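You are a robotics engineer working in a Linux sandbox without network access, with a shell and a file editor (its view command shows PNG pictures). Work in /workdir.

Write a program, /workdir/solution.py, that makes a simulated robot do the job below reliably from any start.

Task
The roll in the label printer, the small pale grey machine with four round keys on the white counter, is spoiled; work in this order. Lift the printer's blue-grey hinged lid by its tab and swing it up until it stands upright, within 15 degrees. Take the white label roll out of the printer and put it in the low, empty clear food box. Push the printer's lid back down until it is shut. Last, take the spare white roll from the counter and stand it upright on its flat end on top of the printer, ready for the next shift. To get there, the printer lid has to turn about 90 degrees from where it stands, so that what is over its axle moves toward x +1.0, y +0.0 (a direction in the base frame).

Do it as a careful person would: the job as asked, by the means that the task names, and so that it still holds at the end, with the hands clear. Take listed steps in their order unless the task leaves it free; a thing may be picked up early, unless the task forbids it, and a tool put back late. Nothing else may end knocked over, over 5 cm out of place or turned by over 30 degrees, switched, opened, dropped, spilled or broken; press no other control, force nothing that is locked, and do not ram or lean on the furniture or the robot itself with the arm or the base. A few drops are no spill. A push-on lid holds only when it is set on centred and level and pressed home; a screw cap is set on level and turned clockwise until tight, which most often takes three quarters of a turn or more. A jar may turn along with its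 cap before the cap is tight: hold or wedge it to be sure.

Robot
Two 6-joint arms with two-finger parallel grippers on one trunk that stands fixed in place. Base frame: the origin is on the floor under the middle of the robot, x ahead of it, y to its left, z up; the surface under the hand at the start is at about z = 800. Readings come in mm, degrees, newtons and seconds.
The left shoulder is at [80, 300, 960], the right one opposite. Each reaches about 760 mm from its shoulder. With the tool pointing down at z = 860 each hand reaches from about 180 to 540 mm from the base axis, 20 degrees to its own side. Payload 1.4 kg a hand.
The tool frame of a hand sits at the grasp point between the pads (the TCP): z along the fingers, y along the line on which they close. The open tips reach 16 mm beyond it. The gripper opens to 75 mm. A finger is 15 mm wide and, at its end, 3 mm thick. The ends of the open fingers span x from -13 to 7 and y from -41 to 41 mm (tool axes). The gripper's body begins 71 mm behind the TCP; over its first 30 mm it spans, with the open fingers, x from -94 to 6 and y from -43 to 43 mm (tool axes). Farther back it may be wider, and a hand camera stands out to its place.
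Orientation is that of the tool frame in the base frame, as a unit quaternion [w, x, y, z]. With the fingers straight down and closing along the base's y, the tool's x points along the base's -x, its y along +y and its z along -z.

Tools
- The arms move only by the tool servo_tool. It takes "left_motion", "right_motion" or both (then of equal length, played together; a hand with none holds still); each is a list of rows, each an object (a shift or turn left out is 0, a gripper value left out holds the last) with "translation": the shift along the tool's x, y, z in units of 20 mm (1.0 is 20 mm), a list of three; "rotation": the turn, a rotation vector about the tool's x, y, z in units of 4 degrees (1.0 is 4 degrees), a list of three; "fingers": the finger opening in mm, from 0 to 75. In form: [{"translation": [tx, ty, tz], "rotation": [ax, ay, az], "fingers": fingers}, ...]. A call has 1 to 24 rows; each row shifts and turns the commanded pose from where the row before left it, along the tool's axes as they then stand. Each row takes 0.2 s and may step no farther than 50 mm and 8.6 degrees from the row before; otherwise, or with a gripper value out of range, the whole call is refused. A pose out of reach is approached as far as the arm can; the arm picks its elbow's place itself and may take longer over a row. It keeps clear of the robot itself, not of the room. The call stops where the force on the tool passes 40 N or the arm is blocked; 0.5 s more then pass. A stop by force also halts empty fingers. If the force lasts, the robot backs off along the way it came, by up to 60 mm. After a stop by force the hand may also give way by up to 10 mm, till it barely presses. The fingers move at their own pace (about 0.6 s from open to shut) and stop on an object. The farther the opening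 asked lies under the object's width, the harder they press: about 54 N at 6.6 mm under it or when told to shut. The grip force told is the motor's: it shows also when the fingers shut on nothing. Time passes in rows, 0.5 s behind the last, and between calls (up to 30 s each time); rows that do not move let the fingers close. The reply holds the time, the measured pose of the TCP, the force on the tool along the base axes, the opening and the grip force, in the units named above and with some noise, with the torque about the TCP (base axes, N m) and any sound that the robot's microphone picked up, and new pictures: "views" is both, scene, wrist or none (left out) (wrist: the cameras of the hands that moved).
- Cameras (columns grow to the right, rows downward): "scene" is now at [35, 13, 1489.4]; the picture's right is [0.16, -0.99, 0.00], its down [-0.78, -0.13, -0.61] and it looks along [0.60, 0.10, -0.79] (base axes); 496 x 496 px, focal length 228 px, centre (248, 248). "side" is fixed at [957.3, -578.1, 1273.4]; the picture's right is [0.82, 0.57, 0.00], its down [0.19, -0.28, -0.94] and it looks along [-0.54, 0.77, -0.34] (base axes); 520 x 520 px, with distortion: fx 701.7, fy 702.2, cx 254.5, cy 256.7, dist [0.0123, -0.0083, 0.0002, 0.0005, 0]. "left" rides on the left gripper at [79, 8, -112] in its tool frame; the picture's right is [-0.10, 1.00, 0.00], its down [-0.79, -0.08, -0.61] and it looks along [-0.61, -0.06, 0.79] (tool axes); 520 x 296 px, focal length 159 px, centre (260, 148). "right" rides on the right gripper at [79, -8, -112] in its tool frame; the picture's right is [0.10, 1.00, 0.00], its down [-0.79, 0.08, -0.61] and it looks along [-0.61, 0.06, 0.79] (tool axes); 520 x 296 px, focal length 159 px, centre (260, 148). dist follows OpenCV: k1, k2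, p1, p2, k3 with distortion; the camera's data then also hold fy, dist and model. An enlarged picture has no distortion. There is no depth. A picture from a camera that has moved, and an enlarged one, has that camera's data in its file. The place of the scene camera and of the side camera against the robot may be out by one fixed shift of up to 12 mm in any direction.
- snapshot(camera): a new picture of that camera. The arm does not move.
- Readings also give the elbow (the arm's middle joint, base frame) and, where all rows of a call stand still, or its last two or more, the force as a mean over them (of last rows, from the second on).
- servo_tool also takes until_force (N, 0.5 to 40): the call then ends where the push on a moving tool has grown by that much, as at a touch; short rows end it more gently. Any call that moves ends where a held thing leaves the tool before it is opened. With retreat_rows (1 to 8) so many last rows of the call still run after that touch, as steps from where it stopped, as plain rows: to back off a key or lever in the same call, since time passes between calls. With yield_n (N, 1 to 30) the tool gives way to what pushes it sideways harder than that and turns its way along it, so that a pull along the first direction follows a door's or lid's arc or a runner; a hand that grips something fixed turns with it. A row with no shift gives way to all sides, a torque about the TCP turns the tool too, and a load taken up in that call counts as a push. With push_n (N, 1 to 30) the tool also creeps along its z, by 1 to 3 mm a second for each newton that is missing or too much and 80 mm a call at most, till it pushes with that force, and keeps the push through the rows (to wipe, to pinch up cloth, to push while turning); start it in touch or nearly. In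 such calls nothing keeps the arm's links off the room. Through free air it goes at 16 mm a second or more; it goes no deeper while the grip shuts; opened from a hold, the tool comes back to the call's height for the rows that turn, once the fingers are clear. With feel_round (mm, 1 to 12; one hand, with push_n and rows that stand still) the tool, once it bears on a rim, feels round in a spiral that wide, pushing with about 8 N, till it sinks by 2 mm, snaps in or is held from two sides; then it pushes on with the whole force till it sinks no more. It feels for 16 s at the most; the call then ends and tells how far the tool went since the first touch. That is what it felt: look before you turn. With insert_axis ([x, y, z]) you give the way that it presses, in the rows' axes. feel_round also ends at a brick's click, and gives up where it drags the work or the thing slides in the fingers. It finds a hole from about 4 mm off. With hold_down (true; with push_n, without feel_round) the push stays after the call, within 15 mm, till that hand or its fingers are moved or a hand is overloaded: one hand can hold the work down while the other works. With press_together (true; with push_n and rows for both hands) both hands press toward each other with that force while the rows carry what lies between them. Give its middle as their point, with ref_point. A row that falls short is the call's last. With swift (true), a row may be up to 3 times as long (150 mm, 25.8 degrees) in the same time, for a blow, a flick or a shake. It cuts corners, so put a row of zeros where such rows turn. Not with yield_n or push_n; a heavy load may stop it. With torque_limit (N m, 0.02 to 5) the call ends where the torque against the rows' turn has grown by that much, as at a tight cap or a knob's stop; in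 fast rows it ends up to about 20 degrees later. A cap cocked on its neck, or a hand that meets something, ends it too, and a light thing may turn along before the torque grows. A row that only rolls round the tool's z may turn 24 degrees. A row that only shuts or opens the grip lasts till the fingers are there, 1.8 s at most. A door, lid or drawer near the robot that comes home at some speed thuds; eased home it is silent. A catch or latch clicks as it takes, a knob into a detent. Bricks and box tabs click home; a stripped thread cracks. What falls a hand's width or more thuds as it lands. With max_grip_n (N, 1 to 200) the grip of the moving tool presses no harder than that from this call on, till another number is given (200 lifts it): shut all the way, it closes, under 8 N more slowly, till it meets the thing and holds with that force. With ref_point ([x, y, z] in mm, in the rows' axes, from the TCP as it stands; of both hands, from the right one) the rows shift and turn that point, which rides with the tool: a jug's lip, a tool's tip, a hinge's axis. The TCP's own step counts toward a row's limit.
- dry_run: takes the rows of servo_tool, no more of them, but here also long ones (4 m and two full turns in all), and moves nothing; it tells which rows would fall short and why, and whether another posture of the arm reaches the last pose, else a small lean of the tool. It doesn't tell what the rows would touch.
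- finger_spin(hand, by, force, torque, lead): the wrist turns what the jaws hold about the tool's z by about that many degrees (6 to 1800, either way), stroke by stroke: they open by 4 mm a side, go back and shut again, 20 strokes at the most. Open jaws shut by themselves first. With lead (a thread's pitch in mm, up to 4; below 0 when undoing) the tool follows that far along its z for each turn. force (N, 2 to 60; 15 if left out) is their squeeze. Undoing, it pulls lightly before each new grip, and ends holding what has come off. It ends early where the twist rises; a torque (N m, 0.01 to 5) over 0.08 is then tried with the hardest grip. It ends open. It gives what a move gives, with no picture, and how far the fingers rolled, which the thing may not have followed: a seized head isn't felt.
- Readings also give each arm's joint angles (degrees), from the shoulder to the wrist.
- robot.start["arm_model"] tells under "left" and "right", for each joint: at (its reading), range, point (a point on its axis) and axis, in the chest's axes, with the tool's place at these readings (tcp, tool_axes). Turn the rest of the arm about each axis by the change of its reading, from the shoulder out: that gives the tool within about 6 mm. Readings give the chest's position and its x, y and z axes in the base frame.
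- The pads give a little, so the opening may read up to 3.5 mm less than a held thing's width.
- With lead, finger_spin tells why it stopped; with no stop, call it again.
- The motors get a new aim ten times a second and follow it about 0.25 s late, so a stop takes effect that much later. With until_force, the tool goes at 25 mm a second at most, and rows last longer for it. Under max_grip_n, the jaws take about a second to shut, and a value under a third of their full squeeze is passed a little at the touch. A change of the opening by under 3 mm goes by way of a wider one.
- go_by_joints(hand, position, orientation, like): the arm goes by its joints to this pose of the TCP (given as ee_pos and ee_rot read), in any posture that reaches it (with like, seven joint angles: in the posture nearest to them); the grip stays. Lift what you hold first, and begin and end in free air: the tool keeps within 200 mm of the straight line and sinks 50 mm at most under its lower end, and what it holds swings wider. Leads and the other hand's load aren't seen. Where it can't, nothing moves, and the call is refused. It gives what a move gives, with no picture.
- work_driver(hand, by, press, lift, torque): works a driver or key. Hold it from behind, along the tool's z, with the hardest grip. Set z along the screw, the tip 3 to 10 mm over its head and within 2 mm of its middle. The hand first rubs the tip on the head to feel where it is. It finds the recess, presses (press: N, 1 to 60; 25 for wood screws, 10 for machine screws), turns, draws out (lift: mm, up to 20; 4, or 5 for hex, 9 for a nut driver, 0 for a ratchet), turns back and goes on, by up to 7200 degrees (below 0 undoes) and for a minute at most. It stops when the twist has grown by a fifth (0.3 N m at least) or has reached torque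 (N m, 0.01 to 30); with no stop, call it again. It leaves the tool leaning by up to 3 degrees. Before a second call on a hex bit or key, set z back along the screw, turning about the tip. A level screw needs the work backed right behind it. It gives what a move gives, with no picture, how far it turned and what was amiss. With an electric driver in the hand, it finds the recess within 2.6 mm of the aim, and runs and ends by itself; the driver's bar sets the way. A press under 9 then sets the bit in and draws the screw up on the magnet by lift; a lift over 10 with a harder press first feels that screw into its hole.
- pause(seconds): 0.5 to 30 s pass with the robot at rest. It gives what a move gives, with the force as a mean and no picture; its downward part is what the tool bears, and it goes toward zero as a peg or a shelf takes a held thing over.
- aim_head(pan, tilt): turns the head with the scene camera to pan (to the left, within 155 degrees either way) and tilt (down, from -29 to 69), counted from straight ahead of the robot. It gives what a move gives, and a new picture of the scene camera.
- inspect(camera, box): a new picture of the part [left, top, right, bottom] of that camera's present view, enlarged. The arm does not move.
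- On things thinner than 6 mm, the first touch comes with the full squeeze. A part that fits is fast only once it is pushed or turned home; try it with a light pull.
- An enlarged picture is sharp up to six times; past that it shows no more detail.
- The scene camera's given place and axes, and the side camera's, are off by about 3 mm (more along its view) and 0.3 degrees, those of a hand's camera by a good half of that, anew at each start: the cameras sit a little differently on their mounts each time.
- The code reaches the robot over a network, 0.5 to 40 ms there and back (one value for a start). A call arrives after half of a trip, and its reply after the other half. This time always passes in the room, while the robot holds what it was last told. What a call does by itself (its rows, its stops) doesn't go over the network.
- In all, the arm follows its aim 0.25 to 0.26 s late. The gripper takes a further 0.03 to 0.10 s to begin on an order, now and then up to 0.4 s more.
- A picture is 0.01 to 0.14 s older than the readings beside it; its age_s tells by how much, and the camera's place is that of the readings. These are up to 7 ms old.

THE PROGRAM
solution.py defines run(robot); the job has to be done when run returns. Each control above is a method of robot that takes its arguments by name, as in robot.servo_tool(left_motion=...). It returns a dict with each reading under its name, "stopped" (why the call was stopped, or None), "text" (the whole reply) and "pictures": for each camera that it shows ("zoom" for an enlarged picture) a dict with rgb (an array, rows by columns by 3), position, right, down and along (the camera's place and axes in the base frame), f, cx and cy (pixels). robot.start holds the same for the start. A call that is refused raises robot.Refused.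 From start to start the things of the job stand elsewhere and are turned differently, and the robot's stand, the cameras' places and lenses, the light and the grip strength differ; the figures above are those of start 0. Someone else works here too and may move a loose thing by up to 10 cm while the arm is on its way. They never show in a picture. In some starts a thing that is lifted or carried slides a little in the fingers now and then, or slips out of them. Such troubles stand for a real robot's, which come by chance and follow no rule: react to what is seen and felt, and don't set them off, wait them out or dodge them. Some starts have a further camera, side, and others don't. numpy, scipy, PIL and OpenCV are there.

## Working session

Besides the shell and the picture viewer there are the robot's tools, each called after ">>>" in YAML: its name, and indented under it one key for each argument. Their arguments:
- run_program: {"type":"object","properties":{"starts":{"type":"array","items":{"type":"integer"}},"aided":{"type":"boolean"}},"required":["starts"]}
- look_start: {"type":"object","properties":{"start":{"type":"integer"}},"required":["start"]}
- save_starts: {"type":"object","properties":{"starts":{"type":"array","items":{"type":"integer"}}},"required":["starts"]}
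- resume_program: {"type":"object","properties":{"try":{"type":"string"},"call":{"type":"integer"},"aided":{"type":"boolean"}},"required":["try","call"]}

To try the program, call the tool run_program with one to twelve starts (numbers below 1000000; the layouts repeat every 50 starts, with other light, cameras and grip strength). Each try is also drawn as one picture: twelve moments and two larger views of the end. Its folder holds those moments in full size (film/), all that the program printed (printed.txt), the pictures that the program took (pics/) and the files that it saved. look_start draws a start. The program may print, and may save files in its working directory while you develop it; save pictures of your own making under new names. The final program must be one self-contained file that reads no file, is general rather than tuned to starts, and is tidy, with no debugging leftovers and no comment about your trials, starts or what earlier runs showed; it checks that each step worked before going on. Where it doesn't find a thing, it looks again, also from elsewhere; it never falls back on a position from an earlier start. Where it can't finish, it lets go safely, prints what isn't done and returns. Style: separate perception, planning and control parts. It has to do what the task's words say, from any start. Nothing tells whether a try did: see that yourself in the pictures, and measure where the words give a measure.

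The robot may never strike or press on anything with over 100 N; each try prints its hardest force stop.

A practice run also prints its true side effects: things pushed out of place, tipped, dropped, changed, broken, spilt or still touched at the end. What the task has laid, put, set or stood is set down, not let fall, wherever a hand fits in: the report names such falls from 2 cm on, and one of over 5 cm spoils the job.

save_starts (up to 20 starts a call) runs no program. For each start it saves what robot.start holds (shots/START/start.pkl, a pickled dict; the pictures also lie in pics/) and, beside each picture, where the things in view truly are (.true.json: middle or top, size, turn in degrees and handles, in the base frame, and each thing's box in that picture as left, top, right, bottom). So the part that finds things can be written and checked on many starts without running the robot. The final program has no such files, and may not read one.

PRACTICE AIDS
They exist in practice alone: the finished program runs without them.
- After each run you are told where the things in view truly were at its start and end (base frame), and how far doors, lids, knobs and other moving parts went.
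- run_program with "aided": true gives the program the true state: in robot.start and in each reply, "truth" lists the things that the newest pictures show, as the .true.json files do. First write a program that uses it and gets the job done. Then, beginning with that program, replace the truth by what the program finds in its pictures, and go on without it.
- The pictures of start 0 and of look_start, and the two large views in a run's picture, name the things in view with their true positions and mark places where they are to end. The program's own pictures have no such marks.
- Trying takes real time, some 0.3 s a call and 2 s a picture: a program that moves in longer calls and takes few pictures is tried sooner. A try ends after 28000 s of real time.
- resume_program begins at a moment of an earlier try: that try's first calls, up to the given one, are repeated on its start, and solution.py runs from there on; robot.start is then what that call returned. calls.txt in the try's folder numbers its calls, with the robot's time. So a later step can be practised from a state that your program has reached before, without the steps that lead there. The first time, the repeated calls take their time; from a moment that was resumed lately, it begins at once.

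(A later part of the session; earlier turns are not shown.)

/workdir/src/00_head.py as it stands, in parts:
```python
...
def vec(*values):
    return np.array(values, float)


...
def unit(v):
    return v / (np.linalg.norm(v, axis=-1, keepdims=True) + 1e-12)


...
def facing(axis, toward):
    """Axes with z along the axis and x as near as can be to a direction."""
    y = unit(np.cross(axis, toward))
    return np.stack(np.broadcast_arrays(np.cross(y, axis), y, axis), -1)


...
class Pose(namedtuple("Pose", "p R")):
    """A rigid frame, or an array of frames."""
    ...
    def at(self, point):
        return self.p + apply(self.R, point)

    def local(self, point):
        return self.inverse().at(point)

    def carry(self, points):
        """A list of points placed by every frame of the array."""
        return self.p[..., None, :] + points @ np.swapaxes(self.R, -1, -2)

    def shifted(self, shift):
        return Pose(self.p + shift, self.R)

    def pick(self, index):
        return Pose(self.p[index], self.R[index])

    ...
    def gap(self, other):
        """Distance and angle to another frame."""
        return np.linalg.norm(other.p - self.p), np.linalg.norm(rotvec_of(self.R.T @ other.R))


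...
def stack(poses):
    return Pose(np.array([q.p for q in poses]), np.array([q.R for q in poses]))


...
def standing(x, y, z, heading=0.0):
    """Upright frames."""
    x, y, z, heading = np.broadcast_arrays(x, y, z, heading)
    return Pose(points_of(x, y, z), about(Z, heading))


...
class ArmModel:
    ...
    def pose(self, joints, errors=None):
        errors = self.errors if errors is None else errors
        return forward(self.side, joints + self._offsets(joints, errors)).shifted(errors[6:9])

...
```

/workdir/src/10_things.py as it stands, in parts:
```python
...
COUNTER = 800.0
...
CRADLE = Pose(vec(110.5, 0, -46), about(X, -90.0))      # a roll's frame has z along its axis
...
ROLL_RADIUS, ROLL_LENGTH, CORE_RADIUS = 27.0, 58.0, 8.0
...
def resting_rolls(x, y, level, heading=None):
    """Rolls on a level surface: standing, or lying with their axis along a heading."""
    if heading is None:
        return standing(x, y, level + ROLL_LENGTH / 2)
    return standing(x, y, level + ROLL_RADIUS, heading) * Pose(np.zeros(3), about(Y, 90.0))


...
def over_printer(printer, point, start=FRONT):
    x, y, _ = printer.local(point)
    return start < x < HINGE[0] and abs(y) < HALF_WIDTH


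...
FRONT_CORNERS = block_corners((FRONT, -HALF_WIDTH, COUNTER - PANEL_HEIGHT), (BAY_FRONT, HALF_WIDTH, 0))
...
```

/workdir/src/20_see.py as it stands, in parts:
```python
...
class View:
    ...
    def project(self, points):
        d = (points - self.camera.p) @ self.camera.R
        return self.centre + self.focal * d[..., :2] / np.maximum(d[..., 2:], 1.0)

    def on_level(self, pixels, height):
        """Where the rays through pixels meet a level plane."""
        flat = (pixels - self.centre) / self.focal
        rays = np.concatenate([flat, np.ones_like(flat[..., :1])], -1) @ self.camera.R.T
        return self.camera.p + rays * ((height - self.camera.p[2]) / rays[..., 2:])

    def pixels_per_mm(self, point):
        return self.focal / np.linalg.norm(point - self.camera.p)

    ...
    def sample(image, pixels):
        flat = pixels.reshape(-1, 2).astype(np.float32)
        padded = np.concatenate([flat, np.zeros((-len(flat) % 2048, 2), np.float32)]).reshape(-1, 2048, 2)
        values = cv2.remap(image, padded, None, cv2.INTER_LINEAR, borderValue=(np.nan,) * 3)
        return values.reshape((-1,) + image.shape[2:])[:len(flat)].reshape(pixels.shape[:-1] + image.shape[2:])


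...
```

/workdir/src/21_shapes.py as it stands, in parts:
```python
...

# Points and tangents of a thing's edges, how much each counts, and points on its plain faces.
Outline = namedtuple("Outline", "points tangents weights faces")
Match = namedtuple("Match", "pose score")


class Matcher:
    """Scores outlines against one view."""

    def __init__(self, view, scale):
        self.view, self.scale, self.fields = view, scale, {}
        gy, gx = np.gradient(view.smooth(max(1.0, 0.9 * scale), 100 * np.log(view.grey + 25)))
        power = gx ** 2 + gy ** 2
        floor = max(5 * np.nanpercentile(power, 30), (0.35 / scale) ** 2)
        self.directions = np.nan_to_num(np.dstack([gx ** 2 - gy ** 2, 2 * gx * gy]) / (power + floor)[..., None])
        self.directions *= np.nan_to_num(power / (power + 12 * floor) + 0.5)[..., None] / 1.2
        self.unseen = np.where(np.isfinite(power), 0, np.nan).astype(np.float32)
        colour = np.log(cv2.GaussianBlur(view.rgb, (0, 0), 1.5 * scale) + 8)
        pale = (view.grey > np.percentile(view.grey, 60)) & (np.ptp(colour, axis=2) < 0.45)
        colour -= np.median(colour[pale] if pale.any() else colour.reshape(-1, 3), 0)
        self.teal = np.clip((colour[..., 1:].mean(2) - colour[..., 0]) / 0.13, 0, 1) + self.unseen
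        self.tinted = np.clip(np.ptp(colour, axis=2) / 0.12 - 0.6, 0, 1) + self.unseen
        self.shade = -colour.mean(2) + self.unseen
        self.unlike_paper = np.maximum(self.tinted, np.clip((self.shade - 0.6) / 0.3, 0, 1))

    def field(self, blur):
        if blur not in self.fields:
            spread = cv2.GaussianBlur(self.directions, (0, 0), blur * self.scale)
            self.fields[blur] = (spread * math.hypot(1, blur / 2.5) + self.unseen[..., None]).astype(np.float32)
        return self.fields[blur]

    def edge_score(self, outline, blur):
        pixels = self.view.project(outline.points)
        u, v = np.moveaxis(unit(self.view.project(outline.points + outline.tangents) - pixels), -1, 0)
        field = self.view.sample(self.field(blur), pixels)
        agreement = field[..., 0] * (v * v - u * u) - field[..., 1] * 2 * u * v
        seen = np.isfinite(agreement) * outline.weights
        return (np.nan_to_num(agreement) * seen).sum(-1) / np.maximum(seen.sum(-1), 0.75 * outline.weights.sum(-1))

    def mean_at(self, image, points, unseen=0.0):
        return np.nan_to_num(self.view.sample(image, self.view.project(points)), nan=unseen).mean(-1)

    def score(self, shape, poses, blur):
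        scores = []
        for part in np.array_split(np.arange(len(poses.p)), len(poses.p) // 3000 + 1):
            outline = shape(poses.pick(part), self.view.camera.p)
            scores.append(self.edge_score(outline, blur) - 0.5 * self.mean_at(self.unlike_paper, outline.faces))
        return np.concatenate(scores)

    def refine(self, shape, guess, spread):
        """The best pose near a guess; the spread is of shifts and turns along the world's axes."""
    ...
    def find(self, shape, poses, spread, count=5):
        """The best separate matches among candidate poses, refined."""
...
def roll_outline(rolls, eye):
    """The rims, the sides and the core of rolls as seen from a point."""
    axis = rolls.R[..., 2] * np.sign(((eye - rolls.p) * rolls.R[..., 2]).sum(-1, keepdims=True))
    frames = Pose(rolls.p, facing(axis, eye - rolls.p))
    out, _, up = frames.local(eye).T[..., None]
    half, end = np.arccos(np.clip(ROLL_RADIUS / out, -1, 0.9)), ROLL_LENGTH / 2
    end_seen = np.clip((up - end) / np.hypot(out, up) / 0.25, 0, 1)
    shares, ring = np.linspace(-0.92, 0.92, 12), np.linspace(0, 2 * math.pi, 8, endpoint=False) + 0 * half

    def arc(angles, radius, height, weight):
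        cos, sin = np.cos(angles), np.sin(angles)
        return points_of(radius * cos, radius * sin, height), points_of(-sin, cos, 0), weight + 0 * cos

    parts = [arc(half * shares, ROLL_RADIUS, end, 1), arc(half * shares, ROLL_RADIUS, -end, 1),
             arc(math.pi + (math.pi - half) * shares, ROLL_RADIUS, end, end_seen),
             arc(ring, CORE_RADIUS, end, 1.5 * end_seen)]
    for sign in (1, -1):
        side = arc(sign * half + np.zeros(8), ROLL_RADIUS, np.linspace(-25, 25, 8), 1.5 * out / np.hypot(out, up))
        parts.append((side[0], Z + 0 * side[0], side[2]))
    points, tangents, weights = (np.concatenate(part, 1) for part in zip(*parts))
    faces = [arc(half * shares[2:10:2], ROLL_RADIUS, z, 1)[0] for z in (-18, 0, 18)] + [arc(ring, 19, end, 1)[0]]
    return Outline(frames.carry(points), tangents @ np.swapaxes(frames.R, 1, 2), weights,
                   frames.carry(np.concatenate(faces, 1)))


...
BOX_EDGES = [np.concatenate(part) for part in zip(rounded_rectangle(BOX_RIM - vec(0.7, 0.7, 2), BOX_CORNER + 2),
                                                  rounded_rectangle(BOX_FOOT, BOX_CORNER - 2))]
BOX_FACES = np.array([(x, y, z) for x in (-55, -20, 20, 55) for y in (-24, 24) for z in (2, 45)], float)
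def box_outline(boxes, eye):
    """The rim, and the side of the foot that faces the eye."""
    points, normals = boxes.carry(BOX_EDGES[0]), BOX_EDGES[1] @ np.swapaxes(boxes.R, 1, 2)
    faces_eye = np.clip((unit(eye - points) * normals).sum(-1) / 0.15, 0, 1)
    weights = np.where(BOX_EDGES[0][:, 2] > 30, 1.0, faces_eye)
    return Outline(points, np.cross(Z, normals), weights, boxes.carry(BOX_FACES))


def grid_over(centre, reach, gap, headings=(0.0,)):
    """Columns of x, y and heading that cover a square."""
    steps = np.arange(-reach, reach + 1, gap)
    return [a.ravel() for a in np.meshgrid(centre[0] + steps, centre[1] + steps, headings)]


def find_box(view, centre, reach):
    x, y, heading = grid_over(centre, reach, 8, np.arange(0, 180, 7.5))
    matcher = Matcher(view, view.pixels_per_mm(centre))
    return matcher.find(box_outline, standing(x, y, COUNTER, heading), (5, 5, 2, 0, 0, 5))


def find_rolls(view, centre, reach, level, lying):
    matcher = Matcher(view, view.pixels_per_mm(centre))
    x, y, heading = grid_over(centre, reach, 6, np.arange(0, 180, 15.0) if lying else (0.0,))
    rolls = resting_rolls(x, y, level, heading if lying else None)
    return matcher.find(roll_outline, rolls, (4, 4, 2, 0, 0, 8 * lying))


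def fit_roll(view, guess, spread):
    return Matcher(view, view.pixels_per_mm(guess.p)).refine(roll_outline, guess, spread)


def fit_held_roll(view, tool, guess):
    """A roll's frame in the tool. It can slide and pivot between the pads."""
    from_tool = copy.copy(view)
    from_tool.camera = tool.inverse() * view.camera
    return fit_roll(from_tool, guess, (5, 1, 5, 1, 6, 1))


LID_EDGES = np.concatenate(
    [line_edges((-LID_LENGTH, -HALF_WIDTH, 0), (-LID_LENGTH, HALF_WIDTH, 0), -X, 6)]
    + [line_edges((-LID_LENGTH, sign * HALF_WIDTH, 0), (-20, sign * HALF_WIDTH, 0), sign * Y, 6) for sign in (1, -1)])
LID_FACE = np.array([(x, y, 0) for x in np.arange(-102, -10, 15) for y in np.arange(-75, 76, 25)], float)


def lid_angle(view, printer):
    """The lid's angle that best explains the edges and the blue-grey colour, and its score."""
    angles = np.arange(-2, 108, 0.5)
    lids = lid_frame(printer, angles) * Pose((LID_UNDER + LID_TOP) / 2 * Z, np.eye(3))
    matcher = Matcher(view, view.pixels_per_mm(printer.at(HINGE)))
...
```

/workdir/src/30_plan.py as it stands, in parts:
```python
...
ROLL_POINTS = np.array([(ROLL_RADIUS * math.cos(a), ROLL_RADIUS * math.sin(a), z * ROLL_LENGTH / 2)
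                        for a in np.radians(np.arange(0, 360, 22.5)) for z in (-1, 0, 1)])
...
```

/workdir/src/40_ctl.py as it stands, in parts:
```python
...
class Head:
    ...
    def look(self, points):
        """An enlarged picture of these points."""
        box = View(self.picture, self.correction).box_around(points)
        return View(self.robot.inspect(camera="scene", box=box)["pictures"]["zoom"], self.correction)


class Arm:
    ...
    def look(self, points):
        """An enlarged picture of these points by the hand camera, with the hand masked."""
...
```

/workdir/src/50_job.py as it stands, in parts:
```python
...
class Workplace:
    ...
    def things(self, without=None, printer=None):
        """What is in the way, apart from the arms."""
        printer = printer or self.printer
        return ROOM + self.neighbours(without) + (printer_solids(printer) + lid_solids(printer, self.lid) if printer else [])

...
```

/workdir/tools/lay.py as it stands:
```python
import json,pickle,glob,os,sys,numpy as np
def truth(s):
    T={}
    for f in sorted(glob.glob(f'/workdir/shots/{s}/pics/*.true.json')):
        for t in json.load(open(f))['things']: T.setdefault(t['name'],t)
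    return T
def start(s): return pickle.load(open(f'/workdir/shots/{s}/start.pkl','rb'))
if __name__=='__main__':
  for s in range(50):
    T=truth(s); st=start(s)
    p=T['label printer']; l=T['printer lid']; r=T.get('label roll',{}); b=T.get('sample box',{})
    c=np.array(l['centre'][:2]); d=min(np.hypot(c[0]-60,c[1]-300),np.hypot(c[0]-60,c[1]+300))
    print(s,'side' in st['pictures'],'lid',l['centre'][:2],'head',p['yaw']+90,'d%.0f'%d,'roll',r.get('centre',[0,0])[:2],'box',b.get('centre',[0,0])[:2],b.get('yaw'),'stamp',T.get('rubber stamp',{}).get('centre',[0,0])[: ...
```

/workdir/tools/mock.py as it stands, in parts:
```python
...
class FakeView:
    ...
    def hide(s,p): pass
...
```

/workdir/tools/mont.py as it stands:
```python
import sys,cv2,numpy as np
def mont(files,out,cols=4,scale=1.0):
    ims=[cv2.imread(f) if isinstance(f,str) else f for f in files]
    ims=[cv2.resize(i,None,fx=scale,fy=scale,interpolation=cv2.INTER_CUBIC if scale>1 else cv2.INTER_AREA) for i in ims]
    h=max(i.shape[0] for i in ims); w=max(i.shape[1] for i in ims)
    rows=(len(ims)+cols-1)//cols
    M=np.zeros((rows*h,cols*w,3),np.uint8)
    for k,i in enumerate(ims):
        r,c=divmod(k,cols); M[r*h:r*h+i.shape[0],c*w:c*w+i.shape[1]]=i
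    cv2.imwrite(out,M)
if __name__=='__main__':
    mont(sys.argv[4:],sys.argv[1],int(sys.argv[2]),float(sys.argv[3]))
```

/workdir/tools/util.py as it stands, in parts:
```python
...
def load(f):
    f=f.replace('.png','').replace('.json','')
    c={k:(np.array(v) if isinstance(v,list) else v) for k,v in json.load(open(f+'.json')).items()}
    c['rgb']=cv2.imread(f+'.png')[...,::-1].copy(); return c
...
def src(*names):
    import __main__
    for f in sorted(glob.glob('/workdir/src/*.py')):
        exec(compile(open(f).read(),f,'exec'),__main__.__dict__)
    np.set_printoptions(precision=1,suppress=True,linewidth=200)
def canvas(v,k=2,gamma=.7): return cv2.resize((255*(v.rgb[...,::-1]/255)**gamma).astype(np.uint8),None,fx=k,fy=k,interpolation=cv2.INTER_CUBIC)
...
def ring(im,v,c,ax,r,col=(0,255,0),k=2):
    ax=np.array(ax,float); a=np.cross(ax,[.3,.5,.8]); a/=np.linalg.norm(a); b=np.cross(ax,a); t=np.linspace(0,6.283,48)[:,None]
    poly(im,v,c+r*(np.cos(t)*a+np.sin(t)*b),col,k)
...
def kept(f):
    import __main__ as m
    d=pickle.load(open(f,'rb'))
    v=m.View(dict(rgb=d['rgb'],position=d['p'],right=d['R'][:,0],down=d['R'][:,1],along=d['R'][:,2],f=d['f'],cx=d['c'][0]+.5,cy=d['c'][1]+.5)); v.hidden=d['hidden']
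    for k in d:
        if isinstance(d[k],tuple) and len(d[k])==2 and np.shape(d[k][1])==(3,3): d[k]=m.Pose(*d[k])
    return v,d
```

```bash
cd /workdir; python3 - <<'E'
import re
p='src/21_shapes.py'; s=open(p).read()
s=s.replace('''# Points and tangents of a thing's edges, how much each counts, and points on its plain faces.
''','''# Points and tangents of a thing's edges, how much each counts, and rows of points on its faces
# along which the shade is even.
''')
s=s.replace('''        agreement = field[..., 0] * (v * v - u * u) - field[..., 1] * 2 * u * v
''','''        agreement = np.minimum(field[..., 0] * (v * v - u * u) - field[..., 1] * 2 * u * v, 1)
''')
s=s.replace('''    def score(self, shape, poses, blur):
        scores = []
        for part in np.array_split(np.arange(len(poses.p)), len(poses.p) // 3000 + 1):
            outline = shape(poses.pick(part), self.view.camera.p)
            scores.append(self.edge_score(outline, blur) - 0.5 * self.mean_at(self.unlike_paper, outline.faces))
''','''    def face_flaws(self, outline):
        """How coloured, dark or uneven the faces look, from 0 to 1."""
        shade = self.view.sample(self.shade, self.view.project(outline.faces))
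        uneven = np.nan_to_num(np.fmax.reduce(shade, -1) - np.fmin.reduce(shade, -1))
        return (self.mean_at(self.unlike_paper, outline.faces) + np.clip(uneven / 0.25 - 0.6, 0, 1)).mean(-1) / 2

    def score(self, shape, poses, blur):
        scores = []
        for part in np.array_split(np.arange(len(poses.p)), len(poses.p) // 3000 + 1):
            outline = shape(poses.pick(part), self.view.camera.p)
            scores.append(self.edge_score(outline, blur) - self.face_flaws(outline))
''')
s=s.replace('''    faces = [arc(half * shares[2:10:2], ROLL_RADIUS, z, 1)[0] for z in (-18, 0, 18)] + [arc(ring, 19, end, 1)[0]]
    return Outline(frames.carry(points), tangents @ np.swapaxes(frames.R, 1, 2), weights,
                   frames.carry(np.concatenate(faces, 1)))
''','''    faces = [arc(half * share + np.zeros(4), ROLL_RADIUS, vec(-21, -7, 7, 21), 1)[0] for share in (-0.55, 0, 0.55)]
    faces.append(np.where(end_seen[..., None] > 0.99, arc(ring[:, 1::2], 18, end, 1)[0], faces[1]))
    return Outline(frames.carry(points), tangents @ np.swapaxes(frames.R, 1, 2), weights,
                   np.stack([frames.carry(row) for row in faces], 1))
''')
s=s.replace('''    """The rim, and the side of the foot that faces the eye."""''','''    """The rim, and the side of the foot that faces the eye. Long straight edges are common and count less."""''')
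s=s.replace('''    weights = np.where(BOX_EDGES[0][:, 2] > 30, 1.0, faces_eye)
    return Outline(points, np.cross(Z, normals), weights, boxes.carry(BOX_FACES))''','''    weights = np.where(BOX_EDGES[0][:, 2] > 30, 1.0, faces_eye) * (1 - 0.45 * BOX_EDGES[1][:, 1] ** 4)
    return Outline(points, np.cross(Z, normals), weights, boxes.carry(BOX_FACES)[:, :, None])''')
s=s.replace('''def find_rolls(''','''def fit_box(view, guess):
    return Matcher(view, view.pixels_per_mm(guess.p)).refine(box_outline, guess, (5, 5, 2, 0, 0, 3))


def find_rolls(''')
open(p,'w').write(s)
E
cat > tools/t_match.py <<'E'
exec(open('/workdir/tools/util.py').read()); src()
import sys
# usage: t_match.py glob kind
def lasttruth(run):
    T={}; out={}
    for f in sorted(glob.glob(run+'/v*.pkl')):
        d=pickle.load(open(f,'rb')); out[f]=d.get('truth') or []
    return out
def inview(v,p,m=25):
    q=v.project(np.array(p,float)); h,w=v.grey.shape
    return m<q[0]<w-m and m<q[1]<h-m and (np.array(p)-v.camera.p)@v.camera.R[:,2]>0
for run in sys.argv[1:]:
    seen=set()
    for f in sorted(glob.glob('/workdir/runs/'+run+'/v*.pkl')):
        v,d=kept(f); T=d.get('truth') or []
        if 'P' not in d or 'box' not in d or 'tool' in d: continue
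        c=v.on_level(v.centre*0+vec(*v.grey.shape[::-1])/2,830); reach=min(160,0.5*v.grey.shape[1]/v.pixels_per_mm(c)-30)
        if 0.5*v.grey.shape[1]/v.pixels_per_mm(c)>330: continue
        key=(tuple((c/15).round()),round(reach/10),tuple(tuple(np.round(np.array(t['centre'])/10)) for t in T if t['name'] in('label roll','printer lid')))
        if key in seen: continue
        seen.add(key)
        boxes=[np.array(t['centre']) for t in T if t['name']=='sample box']; rolls=[np.array(t['centre']) for t in T if t['name']=='label roll']
        out=[]
        ms=find_box(v,vec(c[0],c[1],800),reach)
        tr=[m.score for m in ms if any(np.linalg.norm((m.pose.p-b)[:2])<14 for b in boxes)]; fa=[m.score for m in ms if not any(np.linalg.norm((m.pose.p-b)[:2])<45 for b in boxes)]
        out.append('box %s/%.2f'%('%.2f'%max(tr) if tr else ('MISS' if any(np.abs((b-c)[:2]).max()<reach for b in boxes) else '-'),max(fa,default=0)))
        for ly in (False,True):
            ms=[m for lv in (801,888) for m in find_rolls(v,vec(c[0],c[1],lv),reach,lv,ly) if (lv>850)==over_printer(d['P'],m.pose.p)]
            tr=[m.score for m in ms if any(np.linalg.norm(m.pose.p-b)<14 for b in rolls)]; fa=[m for m in ms if not any(np.linalg.norm(m.pose.p-b)<70 for b in rolls)]
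            b=max(fa,key=lambda m:m.score,default=None)
            out.append('%s %s/%.2f%s'%('ly' if ly else 'up','%.2f'%max(tr) if tr else '-',b.score if b else 0,'@%d'%b.pose.p[2] if b else ''))
        print(run,f[-7:-4],' '.join(out),[int(b[2]) for b in rolls if np.abs((b-c)[:2]).max()<reach],flush=True)
E
(python3 tools/t_match.py 014_start7 014_start13 > /tmp/m1.txt 2>&1 &  python3 tools/t_match.py 014_start3 014_start17 014_start22 > /tmp/m2.txt 2>&1; wait); cat /tmp/m1.txt /tmp/m2.txt | sed 's/014_start//' 
```

```text
7 009 box -/0.40 up 0.84/0.20@829 ly 0.32/0.28@827 [829]
7 033 box -/0.60 up -/0.20@829 ly -/0.45@828 []
7 050 box -/0.41 up -/0.20@830 ly -/0.35@828 [839]
7 079 box -/0.39 up -/0.22@829 ly -/0.50@913 []
7 080 box 0.86/0.46 up -/0.33@829 ly -/0.38@828 []
7 081 box 0.88/0.46 up -/0.33@829 ly -/0.42@828 []
7 082 box -/0.37 up -/0.17@830 ly -/0.48@912 []
7 083 box -/0.39 up -/0.24@830 ly -/0.36@827 []
7 096 box 0.87/0.50 up -/0.33@829 ly -/0.39@828 []
13 009 box -/0.33 up 0.80/0.15@830 ly 0.27/0.26@827 [829]
13 034 box -/0.45 up -/0.15@830 ly -/0.22@828 []
13 054 box -/0.54 up -/0.15@829 ly -/0.39@829 []
13 094 box -/0.50 up -/0.20@829 ly -/0.22@827 [839]
13 127 box -/0.52 up -/0.21@830 ly -/0.22@827 []
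13 128 box 0.84/0.00 up -/0.16@829 ly 0.75/0.28@827 [831]
13 129 box 0.87/0.00 up -/0.16@828 ly 0.79/0.28@827 [831]
13 168 box -/0.45 up -/0.11@830 ly -/0.29@827 []
13 187 box -/0.42 up -/0.21@830 ly -/0.25@826 []
3 009 box -/0.35 up 0.78/0.13@829 ly 0.30/0.26@828 [829]
3 031 box -/0.58 up -/0.23@829 ly -/0.34@828 []
3 068 box -/0.56 up -/0.20@829 ly -/0.57@913 [839]
3 095 box -/0.56 up -/0.19@829 ly -/0.29@828 []
3 096 box 0.88/0.50 up 0.20/0.23@829 ly 0.63/0.39@828 [827]
3 097 box 0.88/0.49 up -/0.23@831 ly -/0.38@827 []
3 098 box -/0.53 up -/0.20@829 ly -/0.43@915 []
3 099 box -/0.48 up -/0.21@829 ly -/0.44@915 []
3 101 box -/0.47 up -/0.20@829 ly -/0.34@828 []
3 102 box 0.82/0.45 up -/0.20@830 ly 0.75/0.30@828 [827]
3 127 box 0.87/0.51 up -/0.23@829 ly 0.66/0.39@828 [827]
3 128 box 0.88/0.48 up -/0.23@831 ly -/0.39@827 [827]
3 133 box 0.82/0.45 up -/0.19@830 ly 0.70/0.30@828 [827]
3 158 box 0.85/0.50 up -/0.23@829 ly 0.79/0.40@828 [831]
3 159 box 0.87/0.67 up -/0.22@831 ly 0.80/0.39@827 [831]
3 220 box -/0.56 up 0.75/0.37@831 ly -/0.56@828 [919]
3 221 box -/0.34 up 0.73/0.38@830 ly -/0.52@827 [919]
17 009 box -/0.30 up 0.88/0.09@829 ly 0.29/0.00 [829]
17 033 box -/0.48 up -/0.26@829 ly -/0.37@829 []
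17 072 box -/0.53 up -/0.26@830 ly -/0.44@914 [839]
17 099 box -/0.53 up -/0.26@829 ly -/0.33@827 []
17 100 box 0.85/0.40 up -/0.19@830 ly -/0.27@827 []
17 101 box 0.90/0.43 up -/0.22@830 ly -/0.33@827 []
17 102 box -/0.43 up -/0.30@830 ly -/0.38@828 []
17 103 box -/0.51 up -/0.27@830 ly -/0.30@828 []
17 105 box -/0.48 up -/0.17@830 ly 0.72/0.00 [827]
17 132 box -/0.56 up -/0.26@830 ly -/0.34@827 []
17 133 box 0.81/0.00 up -/0.15@829 ly 0.76/0.29@828 [831]
17 134 box 0.87/0.00 up -/0.15@830 ly 0.78/0.30@828 [831]
17 179 box -/0.51 up -/0.26@830 ly -/0.36@827 []
17 180 box -/0.32 up 0.91/0.12@830 ly 0.29/0.31@828 [829]
17 206 box -/0.48 up 0.78/0.42@831 ly 0.37/0.63@828 [919]
17 207 box -/0.35 up 0.76/0.29@831 ly 0.41/0.63@827 [919]
22 009 box -/0.30 up 0.84/0.11@829 ly 0.22/0.25@828 [829]
22 033 box -/0.43 up -/0.17@830 ly -/0.29@827 []
22 062 box -/0.40 up -/0.18@830 ly -/0.36@914 [839]
22 081 box -/0.38 up -/0.19@830 ly -/0.37@914 [839]
22 113 box -/0.39 up -/0.20@830 ly -/0.28@828 []
22 114 box 0.58/0.36 up -/0.18@829 ly 0.70/0.27@827 [831]
22 115 box 0.67/0.37 up -/0.14@828 ly 0.75/0.27@828 [831]
22 179 box -/0.41 up 0.68/0.18@830 ly -/0.44@827 [919]
22 180 box -/0.40 up 0.71/0.17@830 ly -/0.45@827 [919]
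```

```bash
cd /workdir; cat > /tmp/v3.py <<'E'
exec(open('/workdir/tools/util.py').read()); src()
ims=[]
for f,ly in [('014_start3/v009',0),('014_start3/v096',1),('014_start3/v133',1),('014_start22/v179',0),('014_start22/v114',1),('014_start17/v206',0)]:
    v,d=kept('/workdir/runs/'+f+'.pkl')
    rs=[np.array(t['centre'],float) for t in d['truth'] if t['name']=='label roll']
    c=min(rs,key=lambda r:np.linalg.norm(v.project(r)-248))
    m=find_rolls(v,c,20,c[2]-28,ly)[0]; M=Matcher(v,v.pixels_per_mm(c)); o=roll_outline(stack([m.pose]),v.camera.p)
    print(f,m.score.round(2),M.edge_score(o,.7).round(2)*100,M.mean_at(M.unlike_paper,o.faces)*100,100*np.ptp(v.sample(M.shade,v.project(o.faces)),axis=-1))
    k=3*1.3/v.pixels_per_mm(c); im=canvas(v,k)
    for q,w in zip(v.project(o.points[0]),o.weights[0]):
        if w>0.2: cv2.circle(im,(int(q[0]*k),int(q[1]*k)),1,(0,0,255),-1)
    for q in v.project(o.faces[0]).reshape(-1,2): cv2.circle(im,(int(q[0]*k),int(q[1]*k)),1,(255,0,0),-1)
    q=(v.project(m.pose.p)*k).astype(int); im=cv2.copyMakeBorder(im,250,250,250,250,0); ims.append(im[q[1]+50:q[1]+450,q[0]+50:q[0]+450])
cv2.imwrite('/workdir/view/a.png',np.vstack([np.hstack(ims[:3]),np.hstack(ims[3:])]))
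E
python3 /tmp/v3.py
```

```text
014_start3/v009 0.78 [91.] [[0. 0. 0. 0.]] [[26.7 21.1 22.4  1.3]]
014_start3/v096 0.63 [63.] [[0. 0. 0. 0.]] [[1.5 3.1 nan nan]]
014_start3/v133 0.69 [69.] [[0. 0. 0. 0.]] [[1.9 4.3 7.3 4.3]]
014_start22/v179 0.67 [96.] [[0.  0.1 4.4 0. ]] [[22.7 45.7 38.8  2.1]]
014_start22/v114 0.7 [71.] [[0. 0. 0. 0.]] [[13.2  1.1  1.1 17.3]]
014_start17/v206 0.77 [99.] [[0. 0. 0. 0.]] [[24.2 48.5 23.6  0.3]]
```

View /workdir/view/a.png

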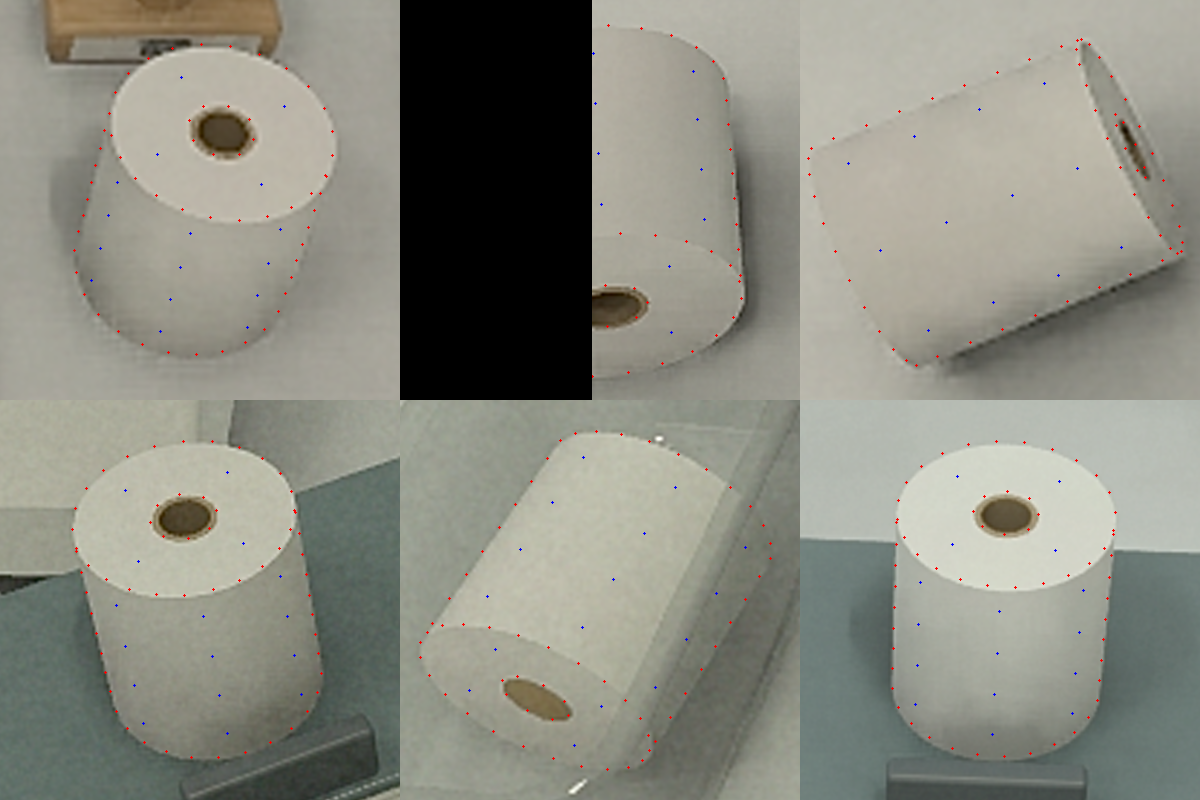

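```bash
cd /workdir; python3 - <<'E'
p='src/21_shapes.py'; s=open(p).read()
old=s[s.index('    def face_flaws'):s.index('    def score(self')]
s=s.replace(old,'''    def face_flaws(self, outline):
        """How coloured, dark or patchy the faces look, from 0 to 1."""
        shade = self.view.sample(self.shade, self.view.project(outline.faces))
        step = np.nan_to_num(abs(np.diff(shade))).max(-1, initial=0)
        return (self.mean_at(self.unlike_paper, outline.faces) + np.clip(step / 0.2 - 1.2, 0, 1)).mean(-1) / 2

''')
old=s[s.index('def grid_over'):s.index('def fit_roll')]
s=s.replace(old,'''def grid_over(centre, reach, gap, headings=(0.0,)):
    """Columns of x, y and heading that cover a square."""
    steps = np.arange(-reach, reach + 1, gap)
    return [a.ravel() for a in np.meshgrid(centre[0] + steps, centre[1] + steps, headings)]


def find_box(view, centre, reach, possible):
    """Matches of the box around a point, among the poses that are possible."""
    x, y, heading = grid_over(centre, reach, 8, np.arange(0, 180, 7.5))
    boxes, matcher = standing(x, y, COUNTER, heading), Matcher(view, view.pixels_per_mm(centre))
    return matcher.find(box_outline, boxes.pick(possible(boxes)), (5, 5, 2, 0, 0, 5))


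def fit_box(view, guess):
    return Matcher(view, view.pixels_per_mm(guess.p)).refine(box_outline, guess, (5, 5, 2, 0, 0, 3))


def find_rolls(view, centre, reach, possible):
    """Matches of rolls that stand or lie on the level of a point, among the poses that are possible."""
    matcher, matches = Matcher(view, view.pixels_per_mm(centre)), []
    for lying in (False, True):
        x, y, heading = grid_over(centre, reach, 6, np.arange(0, 180, 15.0) if lying else (0.0,))
        rolls = resting_rolls(x, y, centre[2], heading if lying else None)
        matches += matcher.find(roll_outline, rolls.pick(possible(rolls)), (4, 4, 2, 0, 0, 8 * lying), 4)
    return matches


def find_roll_in_bay(view, printer):
    """Matches of a roll in its cradle or, failing that, anyhow in the bay."""
    view.hide(printer.carry(FRONT_CORNERS))
    cradle = printer * CRADLE
    matcher = Matcher(view, view.pixels_per_mm(cradle.p))
    seated = matcher.refine(roll_outline, cradle, (3, 3, 3, 1, 1, 1))
    if seated.score > ROLL_SEATED and seated.pose.gap(cradle)[0] < 6:
        return [Match(cradle, max(seated.score, SURE))]
    random = np.random.default_rng(0)
    axes = facing(unit(random.normal(size=(30000, 3)) * vec(0.6, 1, 0.6)), vec(1, 0.01, 0.02))
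    rolls = Pose(random.uniform((86, -52, -48), (134, 52, -8), (30000, 3)), axes)
    return matcher.find(roll_outline, printer * rolls, (3, 3, 3, 8, 8, 8))


''')
s=s.replace('''Match = namedtuple("Match", "pose score")
''','''Match = namedtuple("Match", "pose score")
SURE, LIKELY, ROLL_SEATED = 0.72, 0.55, 0.45        # scores
''')
open(p,'w').write(s)
E
cat > /tmp/v4.py <<'E'
exec(open('/workdir/tools/util.py').read()); src()
import sys
# hand views: score of verification at the believed pose vs displaced hypotheses
for run in sys.argv[1:]:
  log=open(f'/workdir/runs/{run}/log.txt').read().split('\n')
  for f in sorted(glob.glob('/workdir/runs/'+run+'/v*.pkl')):
    v,d=kept(f); n=int(f[-7:-4]); L=' '.join(l for l in log if l[:3].strip()==str(n))
    if 'tool' in d and 'held' in d and 'find_box' in L:
        m=fit_held_roll(v,d['tool'],d['held']); v.hide((d['tool']*m.pose).carry(1.15*ROLL_POINTS))
        b=fit_box(v,d['box'])
        fs=[fit_box(v,d['box'].shifted(r*vec(np.cos(a),np.sin(a),0))) for r in (30,50,80) for a in np.arange(6)*1.047+r]
        fs=[x.score for x in fs if x.pose.gap(b.pose)[0]>15]
        print(run,n,'held %.2f'%m.score,m.pose.p-d['held'].p,'box %.2f'%b.score,b.pose.p-d['box'].p,'false',np.round(sorted(fs)[-3:],2).tolist())
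    elif 'tool' in d and 'held' in d:
        m=fit_held_roll(v,d['tool'],d['held']); print(run,n,'held %.2f'%m.score,m.pose.p-d['held'].p)
    elif 'tool' not in d and 'P' in d and 'lid_angle' in L and any(t['name']=='printer lid' and t['now']>70 for t in d['truth']):
        inb=any(t['name']=='label roll' and abs(t['centre'][2]-839)<4 for t in d['truth'])
        v.hide(d['P'].carry(FRONT_CORNERS)); s=fit_roll(v,d['P']*CRADLE,(3,3,3,1,1,1)); ms=find_roll_in_bay(v,d['P'])
        print(run,n,'bay',inb,'%.2f'%s.score,d['P'].local(s.pose.p),'any %.2f'%ms[0].score)
E
(python3 /tmp/v4.py 014_start7 014_start13 014_start82 013_start9 > /tmp/m1.txt 2>&1 &  python3 /tmp/v4.py 014_start3 014_start17 014_start22 > /tmp/m2.txt 2>&1; wait); cat /tmp/m1.txt /tmp/m2.txt | sed 's/014_start//' 
```

```text
7 50 bay True 0.50 [110.5  -1.5 -47.9] any 0.72
7 66 held 0.81 [2.7 0.5 6.1] box 0.58 [-3.1  1.8  5.9] false [0.36, 0.36, 0.39]
7 79 bay False -0.11 [108.    8.9 -53.4] any 0.60
7 95 bay False -0.11 [107.9   8.3 -54.3] any 0.63
7 104 bay False -0.16 [108.4   9.1 -53. ] any 0.63
7 123 bay False -0.12 [108.5   8.3 -54.7] any 0.63
7 146 bay False -0.12 [107.9   9.2 -52.9] any 0.60
7 165 bay False -0.13 [108.2   8.5 -54.1] any 0.62
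13 94 bay True 0.63 [109.3   0.2 -45.9] any 0.72
13 113 held 0.94 [4.1 1.5 0.6] box 0.88 [-1.3  5.5  1.7] false [0.4, 0.46, 0.46]
13 127 bay False 0.07 [102.7  -0.  -47.3] any 0.30
82 92 bay True 0.45 [111.4   0.3 -47.8] any 0.72
82 110 held 0.81 [-2.1  1.4  6. ] box 0.80 [-4.6 14.5  1.4] false [0.33, 0.39, 0.49]
82 113 held 0.78 [ 0.2  0.2 -2. ] box 0.78 [1.1 0.8 1.7] false [0.42, 0.46, 0.5]
82 124 bay False -0.32 [109.8   7.2 -47.3] any 0.60
82 189 held 0.53 [ 1.6 -0.8 -2.6]
013_start9 39 bay True 0.78 [108.6  -0.  -47.4] any 0.78
013_start9 60 held 0.41 [ 3.6 -0.1  2.2] box 0.69 [-4.5  0.2  0.9] false [0.25, 0.36, 0.36]
3 68 bay True 0.72 [108.5   0.1 -47.5] any 0.72
3 84 held 0.45 [ 0.5  1.7 -0.9] box 0.46 [ 0.6  6.  -1.3] false [0.34, 0.37, 0.39]
3 95 bay False 0.41 [105.9   3.3 -48.8] any 0.44
3 115 held 0.49 [-0.   1.6  1.6] box 0.55 [ 0.3  2.7 -2.6] false [0.43, 0.43, 0.43]
3 126 bay False 0.43 [105.4   3.5 -48.5] any 0.44
3 146 held 0.45 [0.1 1.4 0.7] box 0.61 [-0.1  3.3 -1.7] false [0.44, 0.44, 0.44]
3 157 bay False 0.43 [105.2   3.5 -47.8] any 0.43
3 207 held 0.69 [ 3.  -0.7  2.3]
17 72 bay True 0.68 [109.5  -0.2 -44.9] any 0.72
17 99 bay False 0.34 [111.2   2.6 -44.1] any 0.44
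17 120 held 0.56 [2.5 0.9 1.6] box 0.60 [2.9 1.3 1.6] false [0.35, 0.36, 0.36]
17 132 bay False 0.33 [110.7   2.5 -43.4] any 0.50
17 194 held 0.58 [ 0.1 -1.7 -3.9]
22 62 bay True 0.67 [109.    0.1 -46.5] any 0.72
22 81 bay True 0.68 [108.7   0.1 -46.8] any 0.72
22 99 held 0.56 [2.9 0.7 3.9] box 0.73 [2.2 3.6 0.9] false [0.43, 0.44, 0.46]
22 113 bay False 0.30 [107.4   5.2 -50.8] any 0.36
22 165 held 0.57 [-0.8  1.2 -1.7]
```

```bash
cd /workdir; cat > /tmp/v5.py <<'E'
exec(open('/workdir/tools/util.py').read()); src()
ims=[]
for f in ['014_start7/v050','014_start82/v092','014_start3/v068','014_start13/v094','014_start7/v079','014_start82/v124','014_start3/v095','014_start17/v132']:
    v,d=kept('/workdir/runs/'+f+'.pkl'); c=d['P'].at(CRADLE.p)
    k=1.9/v.pixels_per_mm(c); im=canvas(v,k)
    m=find_roll_in_bay(v,d['P'])[0]; o=roll_outline(stack([m.pose]),v.camera.p)
    for q,w in zip(v.project(o.points[0]),o.weights[0]):
        if w>0.2: cv2.circle(im,(int(q[0]*k),int(q[1]*k)),1,(0,0,255),-1)
    q=(v.project(c)*k).astype(int); im=cv2.copyMakeBorder(im,250,250,250,250,0); ims.append(im[q[1]+60:q[1]+420,q[0]+60:q[0]+440])
cv2.imwrite('/workdir/view/a.png',np.vstack([np.hstack(ims[:4]),np.hstack(ims[4:])]))
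E
python3 /tmp/v5.py
```

```text
(no output)
```

View /workdir/view/a.png

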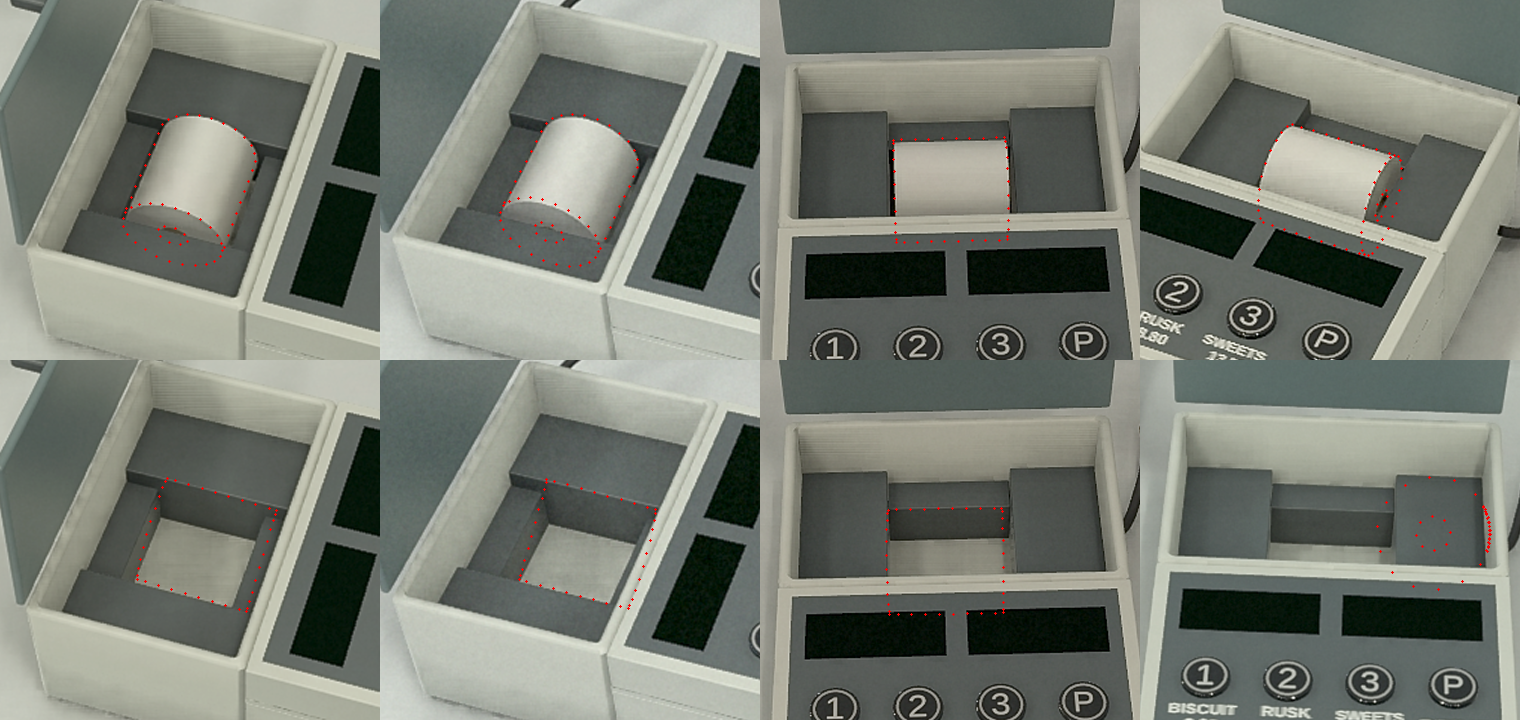

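```bash
cd /workdir; python3 - <<'E'
p='src/21_shapes.py'; s=open(p).read()
s=s.replace('''    """Scores outlines against one view."""

    def __init__(self, view, scale):''','''    """Scores outlines against one view. Paper may be so much darker (as a logarithm) than the pale things."""

    def __init__(self, view, scale, darkest=0.6):''')
s=s.replace("np.clip((self.shade - 0.6) / 0.3, 0, 1))","np.clip((self.shade / darkest - 1) * 2, 0, 1))")
s=s.replace('''        """How coloured, dark or patchy the faces look, from 0 to 1."""''','''        """How coloured, dark or patchy the faces look."""''')
s=s.replace("(self.mean_at(self.unlike_paper, outline.faces) + np.clip(step / 0.2 - 1.2, 0, 1)).mean(-1) / 2","(0.8 * self.mean_at(self.unlike_paper, outline.faces) + 0.5 * np.clip(step / 0.2 - 1.2, 0, 1)).mean(-1)")
s=s.replace("for share in (-0.55, 0, 0.55)]","for share in (-0.6, -0.2, 0.2, 0.6)]")
s=s.replace("matcher = Matcher(view, view.pixels_per_mm(cradle.p))","matcher = Matcher(view, view.pixels_per_mm(cradle.p), darkest=0.3)")
s=s.replace("ROLL_SEATED = 0.72, 0.55, 0.45","ROLL_SEATED = 0.72, 0.55, 0.35")
open(p,'w').write(s)
E
(python3 /tmp/v4.py 014_start7 014_start13 014_start82 013_start9 > /tmp/m1.txt 2>&1 &  python3 /tmp/v4.py 014_start3 014_start17 014_start22 > /tmp/m2.txt 2>&1; wait); cat /tmp/m1.txt /tmp/m2.txt | sed 's/014_start//; s/\[[^]]*\] *box/box/; s/ \+/ /g' | sort -k3,4 | cut -c1-80
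```

```text
13 127 bay False -0.10 [109.1 2. -51.7] any 0.26
17 132 bay False 0.32 [105.3 2.9 -50.3] any 0.30
17 99 bay False 0.34 [105.7 3.3 -50.3] any 0.28
22 113 bay False 0.24 [106.7 4.7 -50.4] any 0.17
3 126 bay False 0.39 [104.9 3.2 -47.9] any 0.35
3 157 bay False 0.38 [104.9 3.2 -47.7] any 0.40
3 95 bay False 0.37 [104.7 3.3 -47.5] any 0.28
7 104 bay False -0.25 [108.6 8.6 -53.1] any 0.10
7 123 bay False -0.23 [107.9 8.6 -53.2] any 0.12
7 146 bay False -0.23 [107.8 8.3 -53. ] any 0.18
7 165 bay False -0.25 [107.9 8.7 -52.1] any 0.25
7 79 bay False -0.22 [107.7 9.5 -51.8] any 0.13
7 95 bay False -0.21 [108.2 8.4 -53.9] any 0.13
82 124 bay False -0.51 [108.4 6.4 -51.5] any 0.25
013_start9 39 bay True 0.78 [108.6 -0. -47.4] any 0.78
13 94 bay True 0.63 [109. 0. -45.5] any 0.72
17 72 bay True 0.68 [109.5 -0.2 -44.9] any 0.72
22 62 bay True 0.67 [109. 0.1 -46.5] any 0.72
22 81 bay True 0.68 [108.7 0.1 -46.8] any 0.72
3 68 bay True 0.72 [108.5 0.1 -47.5] any 0.72
7 50 bay True 0.48 [110.5 -1.7 -48.1] any 0.51
82 92 bay True 0.43 [111.4 0.2 -47.8] any 0.43
013_start9 60 held 0.40 box 0.69 [-4.5 0.2 0.9] false [0.25, 0.31, 0.36]
3 146 held 0.43 box 0.61 [-0.1 3.3 -1.7] false [0.44, 0.44, 0.44]
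3 84 held 0.47 box 0.46 [ 0.6 6. -1.3] false [0.35, 0.37, 0.37]
3 115 held 0.48 box 0.55 [ 0.3 2.7 -2.6] false [0.43, 0.43, 0.43]
82 189 held 0.53 [ 1.6 -0.8 -2.7]
17 120 held 0.56 box 0.60 [2.9 1.3 1.6] false [0.35, 0.36, 0.36]
22 165 held 0.57 [-0.8 1.2 -1.7]
22 99 held 0.57 box 0.73 [2.2 3.6 1. ] false [0.43, 0.44, 0.46]
17 194 held 0.60 [ 0.4 -2.2 -2.7]
3 207 held 0.69 [ 3.1 -0.7 2.2]
7 66 held 0.69 box 0.58 [-3.1 1.8 5.9] false [0.35, 0.36, 0.38]
82 113 held 0.79 box 0.78 [1.1 0.8 1.7] false [0.42, 0.46, 0.5]
82 110 held 0.81 box 0.80 [-4.6 14.5 1.4] false [0.33, 0.39, 0.49]
13 113 held 0.93 box 0.88 [-1.3 5.5 1.7] false [0.45, 0.46, 0.47]
```

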